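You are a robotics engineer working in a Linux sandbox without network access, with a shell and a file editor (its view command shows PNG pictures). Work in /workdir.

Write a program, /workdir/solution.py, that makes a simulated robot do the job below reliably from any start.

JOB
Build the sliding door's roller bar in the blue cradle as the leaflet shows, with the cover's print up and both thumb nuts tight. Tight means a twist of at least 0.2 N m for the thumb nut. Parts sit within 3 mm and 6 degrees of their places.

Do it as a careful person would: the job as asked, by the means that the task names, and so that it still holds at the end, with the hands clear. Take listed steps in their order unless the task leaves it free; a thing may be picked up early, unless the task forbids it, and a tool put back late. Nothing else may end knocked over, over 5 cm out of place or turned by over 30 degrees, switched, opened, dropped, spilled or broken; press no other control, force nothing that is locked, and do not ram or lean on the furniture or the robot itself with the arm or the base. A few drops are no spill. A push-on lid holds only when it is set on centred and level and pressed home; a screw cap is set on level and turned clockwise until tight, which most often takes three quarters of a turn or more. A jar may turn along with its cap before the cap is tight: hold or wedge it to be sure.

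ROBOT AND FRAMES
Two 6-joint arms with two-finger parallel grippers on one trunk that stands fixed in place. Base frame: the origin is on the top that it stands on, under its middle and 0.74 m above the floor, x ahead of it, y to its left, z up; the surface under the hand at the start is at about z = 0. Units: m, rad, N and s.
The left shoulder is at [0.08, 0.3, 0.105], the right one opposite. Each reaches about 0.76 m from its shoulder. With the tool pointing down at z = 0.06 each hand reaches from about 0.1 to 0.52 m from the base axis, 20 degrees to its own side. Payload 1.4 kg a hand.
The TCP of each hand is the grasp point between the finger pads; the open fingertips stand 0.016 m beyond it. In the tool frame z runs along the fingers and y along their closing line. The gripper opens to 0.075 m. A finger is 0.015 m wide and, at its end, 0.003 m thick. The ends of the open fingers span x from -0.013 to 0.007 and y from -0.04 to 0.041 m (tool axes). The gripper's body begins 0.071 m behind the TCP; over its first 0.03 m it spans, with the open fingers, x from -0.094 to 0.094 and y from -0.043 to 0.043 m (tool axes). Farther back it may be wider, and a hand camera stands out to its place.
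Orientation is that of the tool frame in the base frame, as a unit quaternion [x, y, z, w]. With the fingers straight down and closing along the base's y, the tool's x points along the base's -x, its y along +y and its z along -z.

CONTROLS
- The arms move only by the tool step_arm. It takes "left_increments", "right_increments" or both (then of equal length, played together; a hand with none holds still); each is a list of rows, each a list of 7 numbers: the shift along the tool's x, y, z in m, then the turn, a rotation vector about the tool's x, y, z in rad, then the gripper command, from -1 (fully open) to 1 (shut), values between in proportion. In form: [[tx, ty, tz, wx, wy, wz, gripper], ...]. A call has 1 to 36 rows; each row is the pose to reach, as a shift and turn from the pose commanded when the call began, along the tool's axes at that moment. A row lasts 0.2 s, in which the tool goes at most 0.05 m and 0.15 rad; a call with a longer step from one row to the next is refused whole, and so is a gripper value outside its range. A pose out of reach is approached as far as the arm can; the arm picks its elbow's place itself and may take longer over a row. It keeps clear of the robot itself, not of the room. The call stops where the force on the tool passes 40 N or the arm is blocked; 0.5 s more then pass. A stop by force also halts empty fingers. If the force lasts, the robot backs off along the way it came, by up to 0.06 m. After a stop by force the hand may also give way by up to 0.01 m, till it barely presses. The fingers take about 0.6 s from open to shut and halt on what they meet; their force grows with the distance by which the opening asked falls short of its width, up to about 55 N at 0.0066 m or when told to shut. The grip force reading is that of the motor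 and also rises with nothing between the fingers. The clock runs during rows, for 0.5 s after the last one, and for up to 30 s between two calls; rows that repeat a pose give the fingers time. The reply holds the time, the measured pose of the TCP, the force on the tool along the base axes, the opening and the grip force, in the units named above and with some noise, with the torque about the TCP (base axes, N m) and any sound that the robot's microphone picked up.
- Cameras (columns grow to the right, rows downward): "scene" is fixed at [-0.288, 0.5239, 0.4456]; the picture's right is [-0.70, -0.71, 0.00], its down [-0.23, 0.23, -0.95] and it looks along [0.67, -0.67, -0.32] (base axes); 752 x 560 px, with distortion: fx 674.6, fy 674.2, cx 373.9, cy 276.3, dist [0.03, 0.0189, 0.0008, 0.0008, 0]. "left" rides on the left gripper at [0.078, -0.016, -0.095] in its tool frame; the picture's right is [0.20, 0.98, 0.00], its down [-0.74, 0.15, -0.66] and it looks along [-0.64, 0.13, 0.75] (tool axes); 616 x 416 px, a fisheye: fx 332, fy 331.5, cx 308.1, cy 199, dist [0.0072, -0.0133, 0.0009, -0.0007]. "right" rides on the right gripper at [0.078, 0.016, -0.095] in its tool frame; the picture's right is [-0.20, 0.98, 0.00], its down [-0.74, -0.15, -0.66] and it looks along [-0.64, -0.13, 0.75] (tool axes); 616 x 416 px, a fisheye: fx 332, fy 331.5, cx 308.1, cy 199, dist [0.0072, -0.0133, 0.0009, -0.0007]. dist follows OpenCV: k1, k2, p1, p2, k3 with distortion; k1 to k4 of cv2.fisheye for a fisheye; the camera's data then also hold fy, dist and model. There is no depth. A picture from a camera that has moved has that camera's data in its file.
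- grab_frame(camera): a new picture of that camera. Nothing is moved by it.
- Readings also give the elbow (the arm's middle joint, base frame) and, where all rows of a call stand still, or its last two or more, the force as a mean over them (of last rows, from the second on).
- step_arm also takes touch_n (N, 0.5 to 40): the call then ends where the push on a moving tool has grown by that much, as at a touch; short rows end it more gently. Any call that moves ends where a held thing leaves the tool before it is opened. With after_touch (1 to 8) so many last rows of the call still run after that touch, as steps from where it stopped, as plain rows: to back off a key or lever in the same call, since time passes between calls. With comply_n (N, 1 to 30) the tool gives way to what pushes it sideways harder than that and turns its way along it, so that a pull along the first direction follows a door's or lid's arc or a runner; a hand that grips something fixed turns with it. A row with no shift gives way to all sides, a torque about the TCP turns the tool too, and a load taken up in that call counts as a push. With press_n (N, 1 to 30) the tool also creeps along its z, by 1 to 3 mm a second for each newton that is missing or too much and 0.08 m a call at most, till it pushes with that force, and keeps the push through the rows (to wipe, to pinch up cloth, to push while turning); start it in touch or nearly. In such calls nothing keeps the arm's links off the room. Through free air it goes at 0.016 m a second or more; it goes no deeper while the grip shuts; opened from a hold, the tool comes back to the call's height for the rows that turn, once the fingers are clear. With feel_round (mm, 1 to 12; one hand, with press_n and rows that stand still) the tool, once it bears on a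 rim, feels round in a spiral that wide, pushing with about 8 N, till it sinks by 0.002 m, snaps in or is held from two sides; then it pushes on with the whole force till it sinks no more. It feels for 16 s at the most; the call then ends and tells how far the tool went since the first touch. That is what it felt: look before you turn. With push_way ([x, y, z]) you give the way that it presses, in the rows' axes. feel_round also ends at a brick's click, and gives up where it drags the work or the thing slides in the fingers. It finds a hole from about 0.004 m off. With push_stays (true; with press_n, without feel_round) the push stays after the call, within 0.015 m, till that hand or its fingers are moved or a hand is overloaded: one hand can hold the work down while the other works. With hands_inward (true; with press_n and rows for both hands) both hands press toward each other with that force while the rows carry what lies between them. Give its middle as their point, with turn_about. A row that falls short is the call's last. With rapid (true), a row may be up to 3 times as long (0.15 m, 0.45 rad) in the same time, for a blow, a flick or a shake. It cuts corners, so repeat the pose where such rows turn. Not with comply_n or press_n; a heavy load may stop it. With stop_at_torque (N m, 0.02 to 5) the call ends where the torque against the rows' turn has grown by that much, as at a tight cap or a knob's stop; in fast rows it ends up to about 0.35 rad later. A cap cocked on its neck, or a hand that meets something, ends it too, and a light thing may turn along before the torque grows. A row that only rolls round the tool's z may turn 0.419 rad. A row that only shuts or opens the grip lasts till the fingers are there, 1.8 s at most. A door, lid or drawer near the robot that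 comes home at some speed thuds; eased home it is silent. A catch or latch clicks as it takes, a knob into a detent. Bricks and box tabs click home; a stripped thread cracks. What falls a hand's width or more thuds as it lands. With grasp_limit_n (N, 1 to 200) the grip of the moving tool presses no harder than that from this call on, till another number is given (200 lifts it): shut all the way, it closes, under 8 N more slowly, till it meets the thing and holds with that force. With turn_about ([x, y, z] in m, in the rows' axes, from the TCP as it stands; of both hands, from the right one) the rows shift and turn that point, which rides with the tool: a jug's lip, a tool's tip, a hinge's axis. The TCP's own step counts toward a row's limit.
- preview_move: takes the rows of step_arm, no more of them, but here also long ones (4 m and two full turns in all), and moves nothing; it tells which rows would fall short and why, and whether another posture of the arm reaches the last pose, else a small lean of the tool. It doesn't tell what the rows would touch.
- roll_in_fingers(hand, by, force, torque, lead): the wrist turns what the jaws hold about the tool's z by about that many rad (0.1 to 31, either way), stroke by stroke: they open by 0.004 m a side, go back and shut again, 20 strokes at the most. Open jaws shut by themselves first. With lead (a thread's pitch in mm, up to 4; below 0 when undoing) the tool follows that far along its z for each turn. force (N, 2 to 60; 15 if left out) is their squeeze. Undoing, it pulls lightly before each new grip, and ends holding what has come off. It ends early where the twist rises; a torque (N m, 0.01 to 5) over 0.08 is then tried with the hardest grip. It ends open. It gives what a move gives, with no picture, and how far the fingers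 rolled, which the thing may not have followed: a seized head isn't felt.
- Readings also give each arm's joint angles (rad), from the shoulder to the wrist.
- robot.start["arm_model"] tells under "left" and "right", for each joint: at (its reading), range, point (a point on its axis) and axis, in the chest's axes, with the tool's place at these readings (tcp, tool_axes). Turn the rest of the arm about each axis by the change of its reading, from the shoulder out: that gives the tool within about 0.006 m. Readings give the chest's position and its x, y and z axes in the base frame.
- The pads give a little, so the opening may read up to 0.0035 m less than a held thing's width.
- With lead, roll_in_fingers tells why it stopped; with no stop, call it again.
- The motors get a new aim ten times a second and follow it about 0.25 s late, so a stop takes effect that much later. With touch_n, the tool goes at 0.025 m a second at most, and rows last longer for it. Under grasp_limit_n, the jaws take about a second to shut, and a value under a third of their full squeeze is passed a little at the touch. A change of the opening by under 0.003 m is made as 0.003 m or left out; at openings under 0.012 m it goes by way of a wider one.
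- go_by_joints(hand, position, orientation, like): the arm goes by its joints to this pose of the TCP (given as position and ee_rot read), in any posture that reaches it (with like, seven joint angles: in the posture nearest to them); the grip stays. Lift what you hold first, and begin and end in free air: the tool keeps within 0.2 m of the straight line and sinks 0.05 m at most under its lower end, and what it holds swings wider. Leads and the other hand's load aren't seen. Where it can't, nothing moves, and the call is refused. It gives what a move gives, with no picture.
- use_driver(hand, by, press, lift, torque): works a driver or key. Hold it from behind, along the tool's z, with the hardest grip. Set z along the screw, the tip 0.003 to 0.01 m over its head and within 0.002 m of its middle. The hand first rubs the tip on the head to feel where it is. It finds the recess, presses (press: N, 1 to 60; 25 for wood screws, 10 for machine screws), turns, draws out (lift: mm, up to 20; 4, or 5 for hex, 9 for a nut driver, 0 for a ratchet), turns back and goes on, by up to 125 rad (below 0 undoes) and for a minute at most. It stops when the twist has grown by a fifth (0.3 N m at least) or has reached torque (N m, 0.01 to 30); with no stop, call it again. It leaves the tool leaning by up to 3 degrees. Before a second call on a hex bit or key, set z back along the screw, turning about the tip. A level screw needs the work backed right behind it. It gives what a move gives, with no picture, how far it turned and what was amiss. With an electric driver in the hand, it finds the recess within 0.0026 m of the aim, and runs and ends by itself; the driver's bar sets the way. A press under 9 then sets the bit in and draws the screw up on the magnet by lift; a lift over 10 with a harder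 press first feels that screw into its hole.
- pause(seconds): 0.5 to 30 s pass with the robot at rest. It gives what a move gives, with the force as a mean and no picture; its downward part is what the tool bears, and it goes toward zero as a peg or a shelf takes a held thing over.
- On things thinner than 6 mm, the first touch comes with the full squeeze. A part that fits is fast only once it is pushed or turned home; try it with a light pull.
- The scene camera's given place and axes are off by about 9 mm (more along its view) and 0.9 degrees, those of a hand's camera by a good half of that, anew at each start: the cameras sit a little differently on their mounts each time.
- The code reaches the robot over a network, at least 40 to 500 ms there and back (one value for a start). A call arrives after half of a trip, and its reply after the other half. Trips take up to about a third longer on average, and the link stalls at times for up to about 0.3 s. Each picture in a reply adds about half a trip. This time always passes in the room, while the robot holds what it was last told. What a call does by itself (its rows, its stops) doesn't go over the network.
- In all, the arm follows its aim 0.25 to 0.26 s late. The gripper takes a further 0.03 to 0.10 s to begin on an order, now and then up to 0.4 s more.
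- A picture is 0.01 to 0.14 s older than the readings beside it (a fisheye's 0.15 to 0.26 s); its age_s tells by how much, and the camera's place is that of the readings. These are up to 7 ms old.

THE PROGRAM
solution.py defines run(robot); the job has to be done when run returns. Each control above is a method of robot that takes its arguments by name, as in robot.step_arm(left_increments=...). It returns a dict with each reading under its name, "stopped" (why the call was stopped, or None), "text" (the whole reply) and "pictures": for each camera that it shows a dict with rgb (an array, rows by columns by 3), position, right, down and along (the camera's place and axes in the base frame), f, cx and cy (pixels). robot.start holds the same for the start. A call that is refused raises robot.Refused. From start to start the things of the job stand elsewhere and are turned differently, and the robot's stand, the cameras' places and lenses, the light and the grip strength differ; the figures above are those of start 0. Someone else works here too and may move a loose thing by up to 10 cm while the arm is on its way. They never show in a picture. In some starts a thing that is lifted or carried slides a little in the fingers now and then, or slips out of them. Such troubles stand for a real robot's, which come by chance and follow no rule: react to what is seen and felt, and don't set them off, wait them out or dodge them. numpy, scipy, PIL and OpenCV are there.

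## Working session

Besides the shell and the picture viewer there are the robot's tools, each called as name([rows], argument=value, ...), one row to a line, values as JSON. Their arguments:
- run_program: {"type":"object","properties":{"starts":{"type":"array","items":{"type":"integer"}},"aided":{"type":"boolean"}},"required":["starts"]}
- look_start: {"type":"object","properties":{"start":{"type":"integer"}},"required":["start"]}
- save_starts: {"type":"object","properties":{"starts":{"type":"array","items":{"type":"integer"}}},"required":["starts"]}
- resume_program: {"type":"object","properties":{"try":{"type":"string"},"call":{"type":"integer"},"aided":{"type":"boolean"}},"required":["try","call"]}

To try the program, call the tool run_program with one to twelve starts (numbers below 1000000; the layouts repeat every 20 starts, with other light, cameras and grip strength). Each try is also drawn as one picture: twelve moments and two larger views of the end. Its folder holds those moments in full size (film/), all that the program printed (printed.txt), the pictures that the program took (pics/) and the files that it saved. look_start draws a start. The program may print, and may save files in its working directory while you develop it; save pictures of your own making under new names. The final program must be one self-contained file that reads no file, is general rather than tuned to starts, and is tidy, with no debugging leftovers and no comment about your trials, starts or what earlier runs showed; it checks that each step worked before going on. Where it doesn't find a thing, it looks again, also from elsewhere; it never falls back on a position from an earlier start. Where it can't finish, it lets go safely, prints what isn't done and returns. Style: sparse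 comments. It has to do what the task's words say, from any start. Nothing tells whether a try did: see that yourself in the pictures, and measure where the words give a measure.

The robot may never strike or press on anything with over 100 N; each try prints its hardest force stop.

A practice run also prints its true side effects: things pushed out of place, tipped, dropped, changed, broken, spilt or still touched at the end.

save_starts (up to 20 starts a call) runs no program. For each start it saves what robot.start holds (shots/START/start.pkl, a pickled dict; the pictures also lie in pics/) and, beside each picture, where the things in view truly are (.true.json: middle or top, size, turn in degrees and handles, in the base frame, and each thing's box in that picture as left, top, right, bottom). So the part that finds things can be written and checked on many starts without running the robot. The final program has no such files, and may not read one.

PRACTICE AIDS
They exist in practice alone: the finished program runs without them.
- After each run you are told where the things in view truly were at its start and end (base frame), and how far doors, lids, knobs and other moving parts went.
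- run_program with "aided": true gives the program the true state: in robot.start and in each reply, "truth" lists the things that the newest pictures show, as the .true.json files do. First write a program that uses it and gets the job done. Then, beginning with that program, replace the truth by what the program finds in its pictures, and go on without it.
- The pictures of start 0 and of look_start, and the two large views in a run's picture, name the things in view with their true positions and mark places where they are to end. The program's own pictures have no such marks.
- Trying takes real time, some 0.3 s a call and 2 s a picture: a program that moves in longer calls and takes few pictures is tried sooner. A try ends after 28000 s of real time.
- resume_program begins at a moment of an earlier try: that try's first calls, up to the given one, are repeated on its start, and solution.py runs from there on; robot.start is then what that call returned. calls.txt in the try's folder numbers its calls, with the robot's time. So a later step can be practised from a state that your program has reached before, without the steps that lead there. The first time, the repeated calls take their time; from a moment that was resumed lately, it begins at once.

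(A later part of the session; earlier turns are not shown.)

```bash
cd /workdir; ls; wc -l src/*.py dev/*.py
```

```text
dev
pics
runs
shots
solution.py
src
start0
   88 src/a_math.py
   69 src/b_chain.py
  131 src/c_shapes.py
  124 src/d_view.py
   63 src/e_arm.py
  214 src/f_world.py
   73 dev/ba.py
   27 dev/boxpose.py
    7 dev/build.py
   18 dev/col.py
   16 dev/data.py
   63 dev/exlib.py
   39 dev/fing.py
   48 dev/fing2.py
   61 dev/fing3.py
   20 dev/geo.py
   24 dev/km.py
   48 dev/km2.py
   10 dev/lib.py
   41 dev/models.py
   15 dev/mont.py
    8 dev/plot.py
   14 dev/rec.py
   12 dev/rect.py
   45 dev/rough.py
   62 dev/shp.py
    9 dev/t1.py
   24 dev/t2.py
   18 dev/t3.py
   25 dev/t4.py
   37 dev/tk.py
   27 dev/x_survey.py
 1480 total
```

```bash
cd /workdir; cat src/a_math.py src/b_chain.py src/c_shapes.py
```

```text
import copy

import cv2
import numpy as np
from scipy.spatial import ConvexHull
from scipy.spatial.transform import Rotation

MM = 0.001
DEG = np.pi / 180
X, Y, Z = np.eye(3)
DOWN = np.diag([-1.0, 1.0, -1.0])


# ---------------------------------------------------------------- geometry

def skew(vector):
    return np.cross(np.eye(3), vector)


def spin(axis, angle):
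    angle = np.asarray(angle, float)[..., None, None]
    k = skew(axis)
    return np.eye(3) + np.sin(angle) * k + (1 - np.cos(angle)) * (k @ k)


def frame(place=(0, 0, 0), axes=np.eye(3)):
    place = np.asarray(place, float)
    pose = np.zeros(np.broadcast_shapes(place.shape[:-1], axes.shape[:-2]) + (4, 4))
    pose[..., :3, :3] = axes
    pose[..., :3, 3] = place
    pose[..., 3, 3] = 1
    return pose


def flat(x, y, z, yaw=0.0):
    return frame((x, y, z), spin(Z, yaw))


def nudge(six):
    return frame(six[:3], cv2.Rodrigues(np.array(six[3:], float))[0])


def offset(pose):
    return np.r_[pose[:3, 3], Rotation.from_matrix(pose[:3, :3]).as_rotvec()]


def adjoint(pose):
    out = np.zeros((6, 6))
    out[:3, :3] = out[3:, 3:] = pose[:3, :3]
    out[:3, 3:] = skew(pose[:3, 3]) @ pose[:3, :3]
    return out


def inv(pose):
    return np.linalg.inv(pose)


def apply(pose, points):
    return np.asarray(points, float) @ pose[..., :3, :3].swapaxes(-1, -2) + (
        pose[:3, 3] if pose.ndim == 2 else pose[..., None, :3, 3])


def shifted(pose, by):
    return frame(pose[..., :3, 3] + by, pose[..., :3, :3])


def norm(vectors):
    return np.linalg.norm(vectors, axis=-1)


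def unit(vectors):
    return vectors / (norm(vectors)[..., None] + 1e-12)


def wrap(angle):
    return (angle + np.pi) % (2 * np.pi) - np.pi


def yaw_of(pose):
    return np.arctan2(pose[1, 0], pose[0, 0])


def tilt_of(pose):
    return np.arccos(np.clip(pose[2, 2], -1, 1))


def grid(*axes):
    return np.stack(np.meshgrid(*axes, indexing="ij"), -1).reshape(-1, len(axes))


# ---------------------------------------------------------------- kinematics

ACTIVE = [0, 1, 3, 4, 5, 6]


class Chain:
    """An arm's nominal kinematics. Joint vectors and poses may come in stacks."""

    def __init__(self, model, chest):
        self.limits = np.array(model["range"])[ACTIVE]
        self.points = np.array(model["point"])[ACTIVE] + chest
        self.axes = unit(np.array(model["axis"])[ACTIVE])
        tool_axes = Rotation.from_matrix(np.array(model["tool_axes"]).T).as_matrix()
        self.home = frame(np.array(model["tcp"]) + chest, tool_axes)
        self.axes, self.points, self.home = self.joints(-np.array(model["at"])[ACTIVE])
        self.foot = self.points[0] * [1, 1, 0]

    def joints(self, q):
        pose, axes, points = np.eye(4), [], []
        for j, (axis, point) in enumerate(zip(self.axes, self.points)):
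            turn = spin(axis, q[..., j])
            pose = pose @ frame(point - turn @ point, turn)
            axes.append(pose[..., :3, :3] @ axis)
            points.append(pose[..., :3, :3] @ point + pose[..., :3, 3])
        return np.stack(axes, -2), np.stack(points, -2), pose @ self.home

    def tool(self, q):
        return self.joints(q)[2]

    def jacobian(self, q):
        """Shift and turn of the tool, in its own axes, for each joint."""
        axes, points, tool = self.joints(q)
        return np.vstack([(np.cross(axes, tool[:3, 3] - points) @ tool[:3, :3]).T, (axes @ tool[:3, :3]).T])

    def weight(self, q):
        """Rough gravity torque on each joint."""
        axes, points, tool = self.joints(q)
        hand = tool[..., :3, 3] - 0.11 * tool[..., :3, 2]
        masses = [(1, 1.4, points[..., 1:3, :].mean(-2)), (2, 0.9, points[..., 2:4, :].mean(-2)),
                  (3, 0.45, points[..., 4, :]), (5, 0.9, hand)]
        return sum((np.cross(at[..., None, :] - points, -9.8 * mass * Z) * axes).sum(-1) * (np.arange(6) <= last)
                   for last, mass, at in masses)

    def solve(self, tool):
        """Joint angles for a tool pose, elbow up; nan where it is out of reach."""
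        p = self.points
        hub = np.array([p[5, 0], p[0, 1], p[4, 2]])
        wrist = (tool @ inv(self.home) @ np.r_[hub, 1])[..., :3] - self.foot
        heading = np.arctan2(wrist[..., 1], wrist[..., 0])
        axes = spin(Z, -heading) @ tool[..., :3, :3]
        along = axes[..., :, 2]
        pitch = np.arctan2(along[..., 0], along[..., 2]) % (2 * np.pi)
        swing = np.arccos(np.clip(along[..., 1] * self.home[1, 2], -1, 1))
        rest = (spin(Y, pitch) @ spin(self.axes[4], swing)).swapaxes(-1, -2) @ axes @ self.home[:3, :3].T
        roll = np.arctan2(rest[..., 0, 2], rest[..., 0, 0]) * self.axes[5, 1]
        upper, fore, short = p[2, 2] - p[1, 2], p[3] - p[2], hub[2] - p[3, 2]
        lower = np.hypot(fore[0], fore[2])
        out = norm(wrist[..., :2]) - short * np.sin(pitch) - (p[1, 0] - p[0, 0])
        up = wrist[..., 2] - short * np.cos(pitch) - p[1, 2]
        cos = (out ** 2 + up ** 2 - upper ** 2 - lower ** 2) / (2 * upper * lower)
        bend = np.arccos(np.where(abs(cos) < 1, cos, np.nan))
        shoulder = np.arctan2(out, up) - np.arctan2(lower * np.sin(bend), upper + lower * np.cos(bend))
        elbow = bend - np.arctan2(fore[0], fore[2])
        return np.stack([heading * self.axes[0, 2], shoulder, elbow, pitch - shoulder - elbow, swing, roll], -1)

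    def margin(self, q):
        return np.nan_to_num(np.minimum(q - self.limits[:, 0], self.limits[:, 1] - q).min(-1), nan=-1)


# ---------------------------------------------------------------- shapes (sizes in mm)

TABLE, BRASS, ORANGE, RED, BLACK, GREY, BLUE, OTHER, HIDDEN = range(9)


def box(x, y, z):
    return grid(x, y, z) * MM


def ring(radius, z, at=(0, 0), sides=24):
    angle = np.arange(sides) * 2 * np.pi / sides
    radius *= (1 + 1 / np.cos(np.pi / sides)) / 2
    return np.c_[at[0] + radius * np.cos(angle), at[1] + radius * np.sin(angle), np.full(sides, z)] * MM


def drum(radius, low, high):
    return np.vstack([ring(radius, low), ring(radius, high)])


def pin(radius, top, at):
    return np.vstack([ring(r, z, at, 12) for r, z in ((radius, 4), (radius, top - 1.2), (radius - 1, top))])


def block(x, y, z, corner):
    return np.vstack([box((corner - x, x - corner), (-y, y), z), box((-x, x), (corner - y, y - corner), z)])


def oblong(x, y, z):
    return box(x, y, [z])[[0, 1, 3, 2]]


class Shape:
    """Convex solids and flat marks, with points strung along the edges and spread over the top."""

    def __init__(self, colour, solids, marks=(), step=3, turns=1):
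        self.colour, self.turns = colour, turns
        edges, planes = [], []
        for k, corners in enumerate(solids):
            hull = ConvexHull(corners)
            faces = hull.equations
            planes.append(faces[np.unique(faces.round(5) + 0.0, axis=0, return_index=True)[1]])
            for i, m in grid(range(len(faces)), range(3)):
                one, two = faces[i, :3], faces[hull.neighbors[i, m], :3]
                if hull.neighbors[i, m] > i and one @ two < 0.99999:
                    edges.append((*corners[np.delete(hull.simplices[i], m)], one, two, one @ two < 0.8, k))
        for mark in marks:
            edges += [(a, b, Z, Z, True, -1) for a, b in zip(mark, np.roll(mark, 1, 0))]
        rows = []
        for a, b, *rest in edges:
            count = max(1, round(norm(b - a) / (step * MM)))
            rows += [(a + (b - a) * (i + 0.5) / count, unit(b - a), *rest) for i in range(count)]
        self.points, self.along, self.one, self.two, self.sharp, self.solid = map(np.array, zip(*rows))
        self.solids, self.planes = solids, np.vstack(planes)
        self.cuts = np.cumsum([0] + [len(p) for p in planes[:-1]])
        low, high = np.vstack(solids).min(0), np.vstack(solids).max(0)
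        self.middle, self.size = (low + high) / 2, high - low
        self.radius = norm(self.size) / 2
        top = grid(*[np.arange(a + MM / 2, b, 1.5 * MM) for a, b in zip(low[:2], high[:2])], [-0.1])
        top[:, 2] = 10 - 10.1 * self.entry(10 * Z, top)
        self.top = top[np.isfinite(top[:, 2])]
        face = self.top[np.random.default_rng(0).permutation(len(self.top))[:160]]
        for mark in marks:
            outline = (mark[:, :2] / MM).astype(np.float32)
            face = face[[cv2.pointPolygonTest(outline, tuple(p[:2] / MM), True) < -0.5 for p in face]]
        self.face = face

    def entry(self, eye, points, grow=0.0):
        """Share of the way from the eye to each point at which a solid is entered; inf for a miss."""
        gap = grow - self.planes[:, :3] @ eye - self.planes[:, 3]
        rate = (points - eye) @ self.planes[:, :3].T + 1e-15
        way = gap / rate
        into = np.maximum.reduceat(np.where(rate < 0, way, 0), self.cuts, 1)
        out = np.minimum.reduceat(np.where(rate < 0, np.inf, way), self.cuts, 1)
        return np.where(into < out, into, np.inf).min(1)

    def edges(self, eye):
        """Edge points that the eye sees, and which of them lie on the outline."""
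        sight = unit(eye - self.points)
        one, two = (sight * self.one).sum(1), (sight * self.two).sum(1)
        rim = (one > 0) != (two > 0)
        index = np.nonzero(rim | (self.sharp & (one > 0.15) & (two > 0.15)))[0]
        entry = self.entry(eye, self.points[index], -0.15 * MM)
        return index[entry >= 1], (rim[index] & np.isinf(entry))[entry >= 1]


AXLES = [(x, -10) for x in (-105, -45, 45, 105)]
STUDS = [(-75, 12), (75, 12)]
TONGUES = [(-142, 0), (142, 0)]
SADDLE = 24
FINGER_CUTS = [(16, -5.1, 6.3, 2.9), (2.7, -16.9, 7.2, 4.7), (-9.3, -25, 6.8, 6.8), (-23.3, -35, 7.4, 11.5),
               (-39.3, -46.7, 7.3, 18.4), (-55.3, -67.5, 6.3, 25.5), (-68, -75, 6.3, 26)]


def cradle_solids():
    solids = [box((-170, 170), (-40, 40), (0, 8))]
    for s in (-1, 1):
        across, lengthwise = (s * 68, s * 82), (-12, 12)
        solids += [box(across, (-31, 31), (8, SADDLE)), box((s * 140.4, s * 163), lengthwise, (8, SADDLE))]
        solids.append(np.vstack([box((s * 155.6, s * 163), lengthwise, [SADDLE]),
                                 box((s * 158, s * 163), lengthwise, [28])]))
        solids += [np.vstack([box(across, (u * 23.6, u * 31), [SADDLE]), box(across, (u * 26, u * 31), [28])])
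                   for u in (-1, 1)]
    return solids


def finger(side):
    cuts = [box((a, b), (0.2 * side, thick * side), [z]) for z, a, b, thick in FINGER_CUTS]
    return Shape(BLACK, [np.vstack(pair) for pair in zip(cuts, cuts[1:])], step=2)


SHEET = box((-155, 155), (-23, 23), (0, 4))
SHAPES = {
    "cradle": Shape(BLUE, cradle_solids(), [oblong((-50, 50), (-38.6, -25.1), 8.2)], 6),
    "plate": Shape(GREY, [SHEET, box((-8, 8), (-2, 2), (4, 15))]
                   + [box((x - 2, x + 2), (-8, 8), (4, 15)) for x, _ in TONGUES]
                   + [pin(4, 25, at) for at in AXLES] + [pin(3, 36, at) for at in STUDS], step=5),
    "cover": Shape(GREY, [SHEET], [ring(4.4, 4, at, 12) for at in AXLES] + [ring(3.4, 4, at, 12) for at in STUDS], 5),
    "bush": Shape(BRASS, [drum(9.5, 0, 2), drum(7, 2, 15)], [ring(4.4, 15, sides=16)], turns=0),
    "wheel": Shape(ORANGE, [drum(17.5, 0, 2), drum(14, 2, 10), drum(17.5, 10, 12)], [ring(7.4, 12)], turns=0),
    "spacer": Shape(BLACK, [drum(6.5, 0, 16)], [ring(3.4, 16, sides=16)], turns=0),
    "nut": Shape(BRASS, [drum(13, 0, 14)], [ring(3.2, 14, sides=16)], turns=0),
    "buffer": Shape(GREY, [block(11, 19, (0, 15), 2.5)], [oblong((-2.4, 2.4), (-8.4, 8.4), 15)], turns=2),
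    "guide": Shape(RED, [block(16, 13, (0, 15), 2), box((-11, 11), (-31, -13), (5.5, 9.5))],
                   [oblong((-8.4, 8.4), (-2.4, 2.4), 15)]),
}
LONG = ("cradle", "plate", "cover")
SMALL = [kind for kind in SHAPES if kind not in LONG]
FINGERS = {side: finger(side) for side in (-1, 1)}
PALM = Shape(BLACK, [box((-75, 8), (-50, 50), (-110, -57))], step=8)
```

```bash
cd /workdir; cat src/d_view.py src/e_arm.py
```

```text
# ---------------------------------------------------------------- pictures

class Blob:
    """A patch of one colour that is wholly in sight."""

    def __init__(self, colour, hull, bare):
        moments = cv2.moments(hull)
        self.colour, self.hull, self.bare, self.area = colour, hull.astype(np.float32), bare, moments["m00"]
        self.middle = np.array([moments["m10"], moments["m01"]]) / self.area


class View:
    """A hand camera's picture with the arm's state. Poses given to it are in the camera's frame."""

    def __init__(self, picture, arm):
        self.rgb, self.arm, self.pose = picture["rgb"], arm, None
        self.q, self.slack, self.width = arm.q, arm.q - arm.aim, arm.width
        self.focal = np.array([picture["f"], picture["fy"]])
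        self.centre = np.array([picture["cx"], picture["cy"]])
        self.bend = np.r_[np.array(picture["dist"])[::-1], 1]
        self.corner = np.array(self.rgb.shape[1::-1]) - 1

    def project(self, points):
        out = np.hypot(points[..., 0], points[..., 1]) + 1e-12
        angle = np.arctan2(out, points[..., 2])
        scale = angle * np.polyval(self.bend, np.minimum(angle, 1.4) ** 2) / out
        return points[..., :2] * scale[..., None] * self.focal + self.centre

    def slope(self, pose, points):
        """Pixels of the points, and how they follow a nudge of their pose."""
        seen = apply(pose, points)
        pixels = self.project(seen)
        shift = np.stack([(self.project(seen + 1e-6 * axis) - pixels) / 1e-6 for axis in pose[:3, :3].T], -1)
        return pixels, np.concatenate([shift, np.cross(points[:, None], shift)], -1)

    def ground(self, pixels, z):
        """Where pixels' rays meet a level plane in the base frame; far off if they don't."""
        off = (pixels - self.centre) / self.focal
        angle = out = norm(off) + 1e-12
        for _ in range(4):
            angle = out / np.polyval(self.bend, angle ** 2)
        rays = np.concatenate([off * (np.sin(angle) / out)[..., None], np.cos(angle)[..., None]], -1)
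        rays = rays @ self.pose[:3, :3].T
        return self.pose[:3, 3] + rays * ((z - self.pose[2, 3]) / np.minimum(rays[..., 2], -0.01))[..., None]

    def colour_at(self, points):
        pixels = self.project(points)
        column, row = np.moveaxis(np.clip(pixels + 0.5, 0, self.corner).astype(int), -1, 0)
        return self.colours[row, column]

    def silhouette(self, shape, pose):
        mask = np.zeros(self.rgb.shape[:2], np.uint8)
        for k, corners in enumerate(shape.solids):
            seen = apply(pose, np.vstack([corners, shape.points[shape.solid == k]]))
            seen = seen[seen[:, 2] > 0.005]
            if len(seen) > 2:
                loop = seen[cv2.convexHull((seen[:, :2] / seen[:, 2:]).astype(np.float32), returnPoints=False)[:, 0]]
                loop = np.linspace(loop, np.roll(loop, -1, 0), 5, axis=1).reshape(-1, 3)
                cv2.fillPoly(mask, [(self.project(loop) * 8).astype(np.int32)], 1, shift=3)
        return mask

    def gripper(self):
        eye = inv(self.arm.mount())
        return [(shape, eye @ frame(Y * side * self.width / 2)) for side, shape in FINGERS.items()] + [(PALM, eye)]

    def classify(self):
        """Sorts the pixels by colour, taking the table's colour as the reference."""
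        log = np.log(cv2.GaussianBlur(self.rgb.astype(np.float32), (0, 0), 0.8) + 8)
        tone = np.dstack([log[..., 1], log[..., 0] - log[..., 1], log[..., 2] - log[..., 1]])
        hidden = cv2.dilate(sum(self.silhouette(*part) for part in self.gripper()), np.ones((5, 5))) > 0
        pixels = grid(np.arange(4, self.corner[0], 8), np.arange(4, self.corner[1], 8))
        pixels = pixels[norm(self.ground(pixels, 0)[:, :2] - [0.3, 0]) < 0.45]
        tones = tone[pixels[:, 1], pixels[:, 0]]
        for spread in (2, 1):
            near = tones[(abs(tones - self.arm.table) < np.array([0.4, 0.05, 0.07]) * spread).all(1)]
            if len(near) > 150:
                self.arm.table = np.median(near, 0)
        light, red, blue = np.moveaxis(tone - self.arm.table.astype(np.float32), -1, 0)
        hue, strength = np.degrees(np.arctan2(-blue, red)), np.hypot(red, blue)
        self.colours = np.select(
            [hidden, (strength > 0.42) & (hue > 62) & (hue < 100), (strength > 0.3) & (hue > 22) & (hue < 59),
             (strength > 0.4) & (abs(hue) < 22), (red < -0.3) & (blue > 0.2), (light < -0.8) & (strength < 0.42),
             (blue - red > 0.115) & (strength < 0.4), strength < 0.13],
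            [HIDDEN, BRASS, ORANGE, RED, BLUE, BLACK, GREY, TABLE], OTHER).astype(np.uint8)
        self.colours[:2] = self.colours[-2:] = self.colours[:, :2] = self.colours[:, -2:] = HIDDEN
        # Shadows change brightness only, so brightness counts less in finding edges.
        shade = unit(np.exp([self.arm.table[1], 0, self.arm.table[2]]))
        self.mix = (np.eye(3) - 0.7 * np.outer(shade, shade)).astype(np.float32)

    def patches(self, colour):
        mask = cv2.morphologyEx((self.colours == colour).astype(np.uint8), cv2.MORPH_OPEN, np.ones((2, 2)))
        mask = cv2.morphologyEx(np.roll(mask, (-1, -1), (0, 1)), cv2.MORPH_CLOSE, np.ones((3, 3)))
        return cv2.findContours(mask, cv2.RETR_EXTERNAL, cv2.CHAIN_APPROX_NONE)[0]

    def blobs(self):
        found = []
        for colour in (BRASS, ORANGE, RED, BLACK, GREY):
            for contour in self.patches(colour):
                hull = cv2.convexHull(contour)
                if not 30 < cv2.contourArea(hull) < min(20000, 1.5 * cv2.contourArea(contour)):
                    continue
                edge = contour[:, 0]
                column, row = np.clip(edge + 3 * unit(edge - edge.mean(0)) + 0.5, 0, self.corner).astype(int).T
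                around = self.colours[row, column]
                if (around == HIDDEN).mean() < 0.03:
                    found.append(Blob(colour, hull, (around == TABLE).mean()))
        return found

    def find_edges(self, image, pixels, normals, reach):
        """How far along each normal the best edge lies, and its contrast."""
        steps = np.arange(-np.ceil(reach) - 2.5, np.ceil(reach) + 2.6, 0.5)
        profile = 0
        for aside in (-1.5, -0.5, 0.5, 1.5):
            line = pixels[:, None] + normals[:, None] * steps[:, None] + (normals[:, ::-1] * [aside, -aside])[:, None]
            profile += cv2.remap(image, line.astype(np.float32), None, cv2.INTER_LINEAR, None, cv2.BORDER_REPLICATE)
        rise = 2 * (profile[:, 3:-1] - profile[:, 1:-3]) + profile[:, 4:] - profile[:, :-4]
        rise, steps = norm(rise @ self.mix) / 16, steps[3:-3]
        before, here, after = rise[:, :-2], rise[:, 1:-1], rise[:, 2:]
        merit = ((here >= before) & (here > after)) * np.sqrt(here) * np.exp(-0.5 * (steps / reach) ** 2)
        best = np.arange(len(pixels)), merit.argmax(1)
        fine = 0.25 * (before - after)[best] / np.minimum((before - 2 * here + after)[best], -1e-6)
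        return steps[best[1]] + np.clip(fine, -0.5, 0.5), here[best] * (merit[best] > 0)


# ---------------------------------------------------------------- arms

# An arm's errors: its stand, joint zeros, give under friction, sag under weight, play, camera mount.
STAND, ZERO, GIVE, SAG, PLAY, MOUNT = (slice(k, k + 6) for k in range(0, 36, 6))
ERROR_MEAN = np.r_[np.zeros(12), 0.45, 0.03, 0.01, 0.17, 0.26, 0.45, 0, 0, 0, 0.012, 0.012, 0, np.zeros(12)]
ERROR_SPREAD = np.r_[[0.005] * 3, [0.008] * 3, [0.04] * 6, [0.2] * 6, 0, 0.001, 0.001, 0.006, 0.006, 0,
                     [0.0012] * 3, [0.0025] * 3, 0.003, 0.003, 0.006, [0.006] * 3]
FRICTION = np.array([0.007, 0.018, 0.014, 0.012, 0.010, 0.011])
OPEN = 0.075


class Arm:
    """Readings, commanded posture and estimated errors of one arm."""

    def __init__(self, start, side):
        self.side, self.inward = side, -1 if side == "left" else 1
        self.chain = Chain(start["arm_model"][side], np.array(start["chest position"]))
        self.errors, self.at = ERROR_MEAN.copy(), None
        self.table = np.array([5.05, 0.05, -0.18])
        self.grip, self.held = -1.0, None
        self.read(start)
        self.aim = self.q
        picture = start["pictures"][side]
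        axes = Rotation.from_matrix(np.array([picture[key] for key in ("right", "down", "along")]).T).as_matrix()
        self.camera = inv(self.chain.tool(self.q)) @ frame(picture["position"], axes)

    def read(self, reply):
        q = np.array(reply[self.side + "_joint angles"])[ACTIVE]
        tool, slope = self.chain.tool(q), self.chain.jacobian(q)[:3]
        miss = (reply[self.side + "_position"] - tool[:3, 3]) @ tool[:3, :3]
        self.q = q + slope.T @ np.linalg.solve(slope @ slope.T + 0.01 * np.eye(3), miss)
        self.width = reply[self.side + "_grip_width"]
        self.force = np.array(reply[self.side + "_wrist_force"])

    def mount(self):
        return self.camera @ nudge(self.errors[MOUNT])

    def stand(self):
        return frame(self.chain.foot) @ nudge(self.errors[STAND]) @ frame(-self.chain.foot)

    def bending(self, q, slack=0.0):
        e = self.errors
        return e[ZERO] + e[GIVE] * slack + e[SAG] * self.chain.weight(q) + e[PLAY]

    def hand_at(self, q, slack=0.0):
        """Where the tool truly is at these joint readings."""
        return self.stand() @ self.chain.tool(q + self.bending(q, slack))

    def hand(self):
        return self.hand_at(self.q, self.q - self.aim)

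    def posture(self, hand):
        """Joint readings at which the tool truly has this pose."""
        q = self.chain.solve(inv(self.stand()) @ hand)
        return q - self.bending(q - self.errors[ZERO])

    def slope(self, q, slack):
        """How the true tool pose follows the errors."""
        joints = self.chain.jacobian(q + self.bending(q, slack))
        stand = adjoint(inv(self.hand_at(q, slack)) @ frame(self.chain.foot))
        return np.hstack([stand, joints, joints * slack, joints * self.chain.weight(q), joints, np.zeros((6, 6))])
```

```bash
cd /workdir; cat src/f_world.py; cat dev/lib.py dev/data.py dev/t4.py dev/rec.py dev/x_survey.py dev/build.py
```

```text
# ---------------------------------------------------------------- what is known

UPRIGHT = np.array([0, 0, 0.1 * MM, 0.002, 0.002, 0])
KINDS_OF = {colour: [kind for kind in SMALL if SHAPES[kind].colour == colour]
            for colour in (BRASS, ORANGE, RED, BLACK, GREY)}


class Thing:
    """Its pose is in the base frame or, while an arm holds it, in that arm's tool frame."""

    def __init__(self, kind, pose, shape=None, holder=None):
        self.kind, self.pose, self.shape, self.holder = kind, pose, shape or SHAPES[kind], holder
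        self.at, self.fitted, self.seen_in, self.sightings = None, False, None, 0

    def middle(self):
        return apply(self.pose, self.shape.middle)


class Estimate:
    """One Kalman filter over both arms' errors and the poses of all things."""

    def __init__(self, arms):
        self.arms, self.things = arms, []
        self.cov = np.diag(np.tile(ERROR_SPREAD, 2) ** 2)
        for k, arm in enumerate(arms):
            arm.at = np.arange(36) + 36 * k

    def all(self, *kinds):
        return [thing for thing in self.things if thing.kind in kinds]

    def add(self, thing, spread):
        thing.at = len(self.cov) + np.arange(6)
        self.things.append(thing)
        self.cov = np.pad(self.cov, (0, 6))
        self.loosen(thing, spread)
        return thing

    def forget(self, thing):
        self.cov = np.delete(np.delete(self.cov, thing.at, 0), thing.at, 1)
        self.things.remove(thing)
        for k, other in enumerate(self.things):
            other.at = 72 + 6 * k + np.arange(6)

    def loosen(self, thing, spread):
        self.cov[thing.at, thing.at] += np.asarray(spread) ** 2

    def shift(self, change):
        for arm in self.arms:
            arm.errors = arm.errors + change[arm.at]
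        for thing in self.things:
            thing.pose = thing.pose @ nudge(change[thing.at])

    def update(self, measure, rounds):
        """Iterated update; measure(round) yields (slope, information, gradient) for each piece of evidence."""
        total = np.zeros(len(self.cov))
        for setting in rounds:
            information, gradient = np.zeros_like(self.cov), np.zeros_like(total)
            for slope, weight, pull in measure(setting):
                used = np.nonzero(slope.any(0))[0]
                information[np.ix_(used, used)] += slope[:, used].T @ weight @ slope[:, used]
                gradient += slope.T @ pull
            system = np.eye(len(total)) + self.cov @ information
            step = -np.linalg.solve(system, self.cov @ gradient + total)
            self.shift(step)
            total += step
        self.cov = np.linalg.solve(system, self.cov)
        self.cov = (self.cov + self.cov.T) / 2

    def travelled(self, arm, turn):
        """The joints' play is less and less the same as the arm moves on."""
        keep, at = 0.95 * np.exp(-norm(turn) / 0.5), arm.at[PLAY]
        arm.errors[PLAY] *= keep
        self.cov[at] *= keep
        self.cov[:, at] *= keep
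        self.cov[at, at] += (1 - keep ** 2) * ERROR_SPREAD[PLAY] ** 2

    def sights(self, view, things):
        """Each thing's pose in the camera's frame, and how that follows the state."""
        arm, mount = view.arm, view.arm.mount()
        view.pose = arm.hand_at(view.q, view.slack) @ mount
        moving = adjoint(inv(mount)) @ arm.slope(view.q, view.slack)
        for thing in things:
            pose = inv(mount if thing.holder else view.pose) @ thing.pose
            slope, back = np.zeros((6, len(self.cov))), -adjoint(inv(pose))
            if not thing.holder:
                slope[:, arm.at] = back @ moving
            slope[:, arm.at[MOUNT]] = back
            if thing.at is not None:
                slope[:, thing.at] = np.eye(6)
            yield pose, slope

    def spots(self, view, things):
        """The things' middles in the picture, and how those follow the state."""
        pixels, slopes = np.zeros((len(things), 2)), np.zeros((len(things), 2, len(self.cov)))
        for k, (pose, slope) in enumerate(self.sights(view, things)):
            pixel, local = view.slope(pose, things[k].shape.middle[None])
            pixels[k], slopes[k] = pixel[0], local[0] @ slope
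        return pixels, slopes

    def pair(self, view, blobs):
        """The largest set of (thing, blob) pairs that agree with one camera pose."""
        things = [t for t in self.all(*SMALL) if not t.holder]
        pixels, slopes = self.spots(view, things)
        options = np.array([(i, j) for i, t in enumerate(things) for j, b in enumerate(blobs)
                            if b.colour == t.shape.colour and norm(b.middle - pixels[i]) < 120]).reshape(-1, 2)
        if not len(options):
            return []
        slopes = slopes[options[:, 0]].reshape(2 * len(options), -1)
        noise = np.repeat([1.0 + 0.06 * blobs[j].area ** 0.5 for j in options[:, 1]], 2)
        start = np.array([blobs[j].middle - pixels[i] for i, j in options]), slopes @ self.cov @ slopes.T
        rows = np.arange(len(noise)).reshape(-1, 2)
        best = 0, []
        for first in range(len(options)):
            miss, spread = start[0], start[1] + np.diag(noise ** 2)
            free, chosen, score = np.ones(len(options), bool), [], 0
            while free.any():
                own = inv(spread[rows[:, :, None], rows[:, None]] + 1e-6 * np.eye(2))
                cost = np.where(free, np.einsum("ni,nij,nj->n", miss, own, miss), np.inf)
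                k = cost.argmin() if chosen else first
                if cost[k] > 13:
                    break
                gain = spread[:, rows[k]] @ own[k]
                miss, spread = miss - (gain @ miss[k]).reshape(-1, 2), spread - gain @ spread[rows[k]]
                free &= (options != options[k]).all(1)
                chosen.append(k)
                score += 16 - cost[k]
            best = max(best, (score, chosen))
        return [(things[i], blobs[j]) for i, j in options[best[1]]]

    def centre_on(self, view, pairs):
        def measure(_):
            for (_, blob), pixel, slope in zip(pairs, *self.spots(view, [thing for thing, _ in pairs])):
                weight = (1.0 + 0.06 * blob.area ** 0.5) ** -2
                yield slope, weight * np.eye(2), weight * (pixel - blob.middle)

        self.update(measure, range(2))
        list(self.sights(view, []))

    def blockers(self, view):
        things = [t for t in self.things if t.holder in (None, view.arm)]
        return view.gripper() + [(t.shape, pose) for t, (pose, _) in zip(things, self.sights(view, things))]

    @staticmethod
    def in_sight(view, shape, pose, points, blockers):
        """Which of a shape's points are in the picture and not behind something else."""
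        seen = apply(pose, points)
        pixels = view.project(seen)
        clear = (pixels > 4).all(1) & (pixels < view.corner - 4).all(1)
        for other, place in blockers:
            middle = apply(place, other.middle)
            near = clear & (norm(np.cross(unit(seen), middle)) < other.radius + 2 * MM)
            if near.any() and not (other is shape and np.allclose(place, pose, atol=1e-4)):
                back = inv(place)
                targets = apply(back, seen[near])
                within = other.entry(back[:3, 3], targets, 0.7 * MM)
                clear[near] = (within > 1 - 1.5 * MM / norm(seen[near]))
        return clear

    def visible_edges(self, view, shape, pose, blockers):
        index, outline = shape.edges(inv(pose)[:3, 3])
        clear = self.in_sight(view, shape, pose, shape.points[index], blockers)
        clear &= norm(np.cross(unit(apply(pose, shape.points[index])), shape.along[index] @ pose[:3, :3].T)) > 0.3
        return index[clear], outline[clear]

    @staticmethod
    def match(view, image, shape, pose, index, reach):
        """For edge points: the miss in pixels, its slope, the contrast, and the sign of an outward miss."""
        pixels, slope = view.slope(pose, shape.points[index])
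        normals = unit((slope[..., :3] @ shape.along[index][..., None])[..., 0])[:, ::-1] * [1, -1]
        miss, contrast = view.find_edges(image, pixels, normals, reach)
        slope = (normals[..., None] * slope).sum(1)
        return -miss, slope, contrast, normals, np.sign((slope[:, :3] * (shape.one + shape.two)[index]).sum(1))

    def trace(self, view, things, reaches):
        """Fits the things' edges to the picture. Gives for each the share of its outline that was found."""
        image, edges, found = view.rgb.astype(np.float32), {}, {}

        def measure(reach):
            if reach in (reaches[0], reaches[-2]):
                blockers = self.blockers(view)
                for thing, (pose, _) in zip(things, self.sights(view, things)):
                    edges[thing] = self.visible_edges(view, thing.shape, pose, blockers)
            for thing, (pose, chain) in zip(things, self.sights(view, things)):
                index, outline = edges[thing]
                if reach > 2 or thing.kind == "finger":
                    index, outline = index[outline], outline[outline]
                if outline.sum() < 8:
                    continue
                miss, slope, contrast, normals, outward = self.match(view, image, thing.shape, pose, index, reach)
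                found[thing] = ((abs(miss) < 1) & (contrast > 2))[outline].mean()
                weight = np.clip((contrast - 1.5) / 5, 0, 1) / (1 + (miss / (0.3 * reach)) ** 2) ** 2 / 0.5 ** 2
                if reach <= 2 and found[thing] < 0.4:
                    continue
                # All edges of a thing share a small shift and a swelling.
                slope = np.c_[slope, normals, outward * outline]
                full = slope.T @ (np.c_[slope, miss] * weight[:, None])
                full[6:, 6:9] += np.diag(np.array([0.2, 0.2, 0.3]) ** -2)
                full = full[:6] - full[:6, 6:9] @ np.linalg.solve(full[6:, 6:9], full[6:])
                yield chain, full[:, :6], full[:, 9]

        self.update(measure, reaches)
        list(self.sights(view, []))
        return found

    def fit_mount(self, views):
        """Finds the camera's place on the hand from the fingers, which stay dark in all pictures."""
        view = copy.copy(views[0])
        lightest = np.max([v.rgb.mean(2) for v in views], 0)
        dark = np.percentile(lightest[view.colours == HIDDEN], 60)
        view.rgb = np.dstack([3 * np.clip(lightest, dark + 10, dark + 70)] * 3)
        fingers = [Thing("finger", frame(Y * side * view.width / 2), shape, view.arm) for side, shape in FINGERS.items()]
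        return self.trace(view, fingers, [30, 24, 18, 12, 8, 5, 3, 2, 1.5])
import glob,pickle,os,sys,time,json
from PIL import Image
for _f in sorted(glob.glob('/workdir/src/[a-z]_*.py')): exec(compile(open(_f).read(),_f,'exec'))
np.set_printoptions(precision=2,suppress=True,linewidth=200)
U=np.r_[[1e3]*3,[1/DEG]*3]
def tile(ims,cols,out='/tmp/m.png'):
    h=max(i.shape[0] for i in ims); w=max(i.shape[1] for i in ims)
    o=np.zeros((h*((len(ims)+cols-1)//cols),w*cols,3),np.uint8)
    for k,i in enumerate(ims): o[(k//cols)*h:(k//cols)*h+i.shape[0],(k%cols)*w:(k%cols)*w+i.shape[1]]=i
    Image.fromarray(o).save(out)
from lib import *
def load(run):
    run=run if os.path.isdir(run) else glob.glob(f'/workdir/runs/*{run}')[-1]
    L=pickle.load(open(run+'/log.pkl','rb')); files={s:sorted(glob.glob(f'{run}/pics/*_{s}.png')) for s in('left','right','scene')}; k=dict(left=0,right=0,scene=0)
    for n,kw,d,note in L:
        for s,p in d.get('pictures',{}).items():
            p['file']=files[s][k[s]]; k[s]+=1
    return L
def rgb(p): return np.array(Image.open(p['file']).convert('RGB'))
def raw(p): return dict(p,rgb=rgb(p))
SURVEYS=sorted(glob.glob('/workdir/runs/010_*'))+sorted(glob.glob('/workdir/runs/009_*'))
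def truths(L):
    T={}
    for n,kw,d,note in L:
        for t in d.get('truth') or []: T[t['name'],tuple(t['centre'])]=t
    return list(T.values())
from data import *
def views_of(L,arms):
    V=[]
    for n,kw,d,note in L[1:]:
        if n=='step_arm':
            for a in arms: a.read(d)
            if d['stopped']: break
        if n=='grab_frame':
            a=[a for a in arms if a.side==kw['camera']][0]; a.aim=note[a.side]; v=View(raw(d['pictures'][a.side]),a); v.pose=a.hand()@a.mount(); v.heading=a.aim[0]*a.chain.axes[0,2]*a.inward/DEG; V.append(v)
    return V
def overlay(W,v,things=None,scale=1):
    im=cv2.resize(np.ascontiguousarray(v.rgb),None,fx=scale,fy=scale,interpolation=cv2.INTER_CUBIC); pose=v.pose
    B=v.gripper()+[(t.shape,inv(v.arm.mount() if t.holder else pose)@t.pose) for t in W.things if t.holder in(None,v.arm)]
    for sh,T in B:
        i,o=W.visible_edges(v,sh,T,B)
        for (u,w),oo in zip(v.project(apply(T,sh.points[i])),o):
            if oo or sh not in(PALM,*FINGERS.values()): cv2.circle(im,(int(((u+.5)*scale-.5)*16),int(((w+.5)*scale-.5)*16)),6*scale,(0,255,0) if oo else (255,0,255),-1,cv2.LINE_AA,4)
    return im[::-1,::-1]
if __name__=='__main__':
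  ims=[]
  for run in SURVEYS:
    L=load(run); arms=[Arm(L[0][2],s) for s in('left','right')]; W=Estimate(arms); V=[v for v in views_of(L,arms) if v.heading>0]
    for v in V: v.classify()
    for a in arms:
        t=time.time(); f=W.fit_mount([v for v in V if v.arm is a]); print(run[-7:],a.side[0],np.array(list(f.values())),a.errors[MOUNT]*U,np.sqrt(np.diag(W.cov))[a.at[MOUNT]]*U,round(time.time()-t,2))


import pickle, os, time
class Recorder:
    def __init__(s,robot): s.r=robot; s.start=robot.start; s.Refused=robot.Refused; s.log=[('start',{},s.slim(robot.start),None)]; s.note=None
    def slim(s,d):
        d=dict(d); d['pictures']={k:{a:b for a,b in p.items() if a!='rgb'} for k,p in (d.get('pictures') or {}).items()}; return d
    def __getattr__(s,name):
        def f(**kw):
            try: d=getattr(s.r,name)(**kw)
            except s.Refused as e: s.log.append((name,kw,{'refused':str(e)},s.note)); raise
            s.log.append((name,kw,s.slim(d),s.note)); return d
        return f
    def save(s): pickle.dump(s.log,open('log.pkl','wb'))
class A:
    def __init__(s,robot,side):
        s.side=side; s.c=Chain(robot.start['arm_model'][side],np.array(robot.start['chest position'])); s.aim=np.array(robot.start[side+'_joint angles'])[ACTIVE]
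    def post(s,h,r,z,pitch,sw=0,roll=0):
        T=frame(s.c.foot,spin(Z,h*DEG))@frame((r,0,z),spin(Y,-pitch*DEG)@DOWN); q=s.c.solve(T)+[0,0,0,0,sw,roll]
        assert s.c.margin(q)>.02,(h,r,z,pitch,q); return q
    def rows(s,qs):
        T0=inv(s.c.tool(s.aim)); s.aim=qs[-1]; return [list(offset(T0@T))+[-1] for T in s.c.tool(np.array(qs))]
def go(R,goals,**kw):
    for n in range(2,34):
        u=np.arange(n+1)/n; u=(u+u*u*(3-2*u))/2; P={a:a.aim+(q-a.aim)*u[:,None] for a,q in goals.items()}
        S=np.array([offset(inv(x)@y) for a,p in P.items() for x,y in zip(a.c.tool(p),a.c.tool(p)[1:])])
        if norm(S[:,:3]).max()<.048 and norm(S[:,3:]).max()<.145: break
    d=R.step_arm(**{a.side+'_increments':a.rows(list(p[1:])+[p[-1]]*2) for a,p in P.items()},**kw)
    if d['stopped'] or 'reach' in d['text']: print('!!',d['stopped'],[l for l in d['text'].split('\n') if 'reach' in l])
    return d
def run(robot):
    R=Recorder(robot); L,Rt=A(robot,'left'),A(robot,'right')
    hd=lambda a:a.aim[0]*a.c.axes[0,2]/DEG
    go(R,{a:a.post(hd(a),.22,.15,5) for a in(L,Rt)})
    V=[(.16,.14,-3),(.23,.19,15),(.24,.25,35)]
    for k,(hl,hr) in enumerate(zip([100,58,15,-25,-62],[62,25,-15,-58,-100])):
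        for m,v in enumerate(V[::-1] if k%2 else V):
            sg=(-1)**(k+m); go(R,{a:a.post(h,*v,sw=.1*sg*(m==1),roll=.35*sg*(1 if m!=1 else 2)) for a,h in((L,hl),(Rt,hr))})
            R.note=dict(left=L.aim,right=Rt.aim)
            for s in('left','right'): R.grab_frame(camera=s)
    R.save()
"""build.py [extra files...] -> solution.py  (src/*.py + extras)"""
import sys,glob,os
os.chdir('/workdir')
extra=[a for a in sys.argv[1:] if not a.startswith('-')]
only=[a[1:] for a in sys.argv[1:] if a.startswith('-')]
files=[f for f in sorted(glob.glob('src/[a-z]_*.py')) if not only or os.path.basename(f)[0] in only[0]]
open('solution.py','w').write(''.join(open(f).read() for f in files+extra))
```

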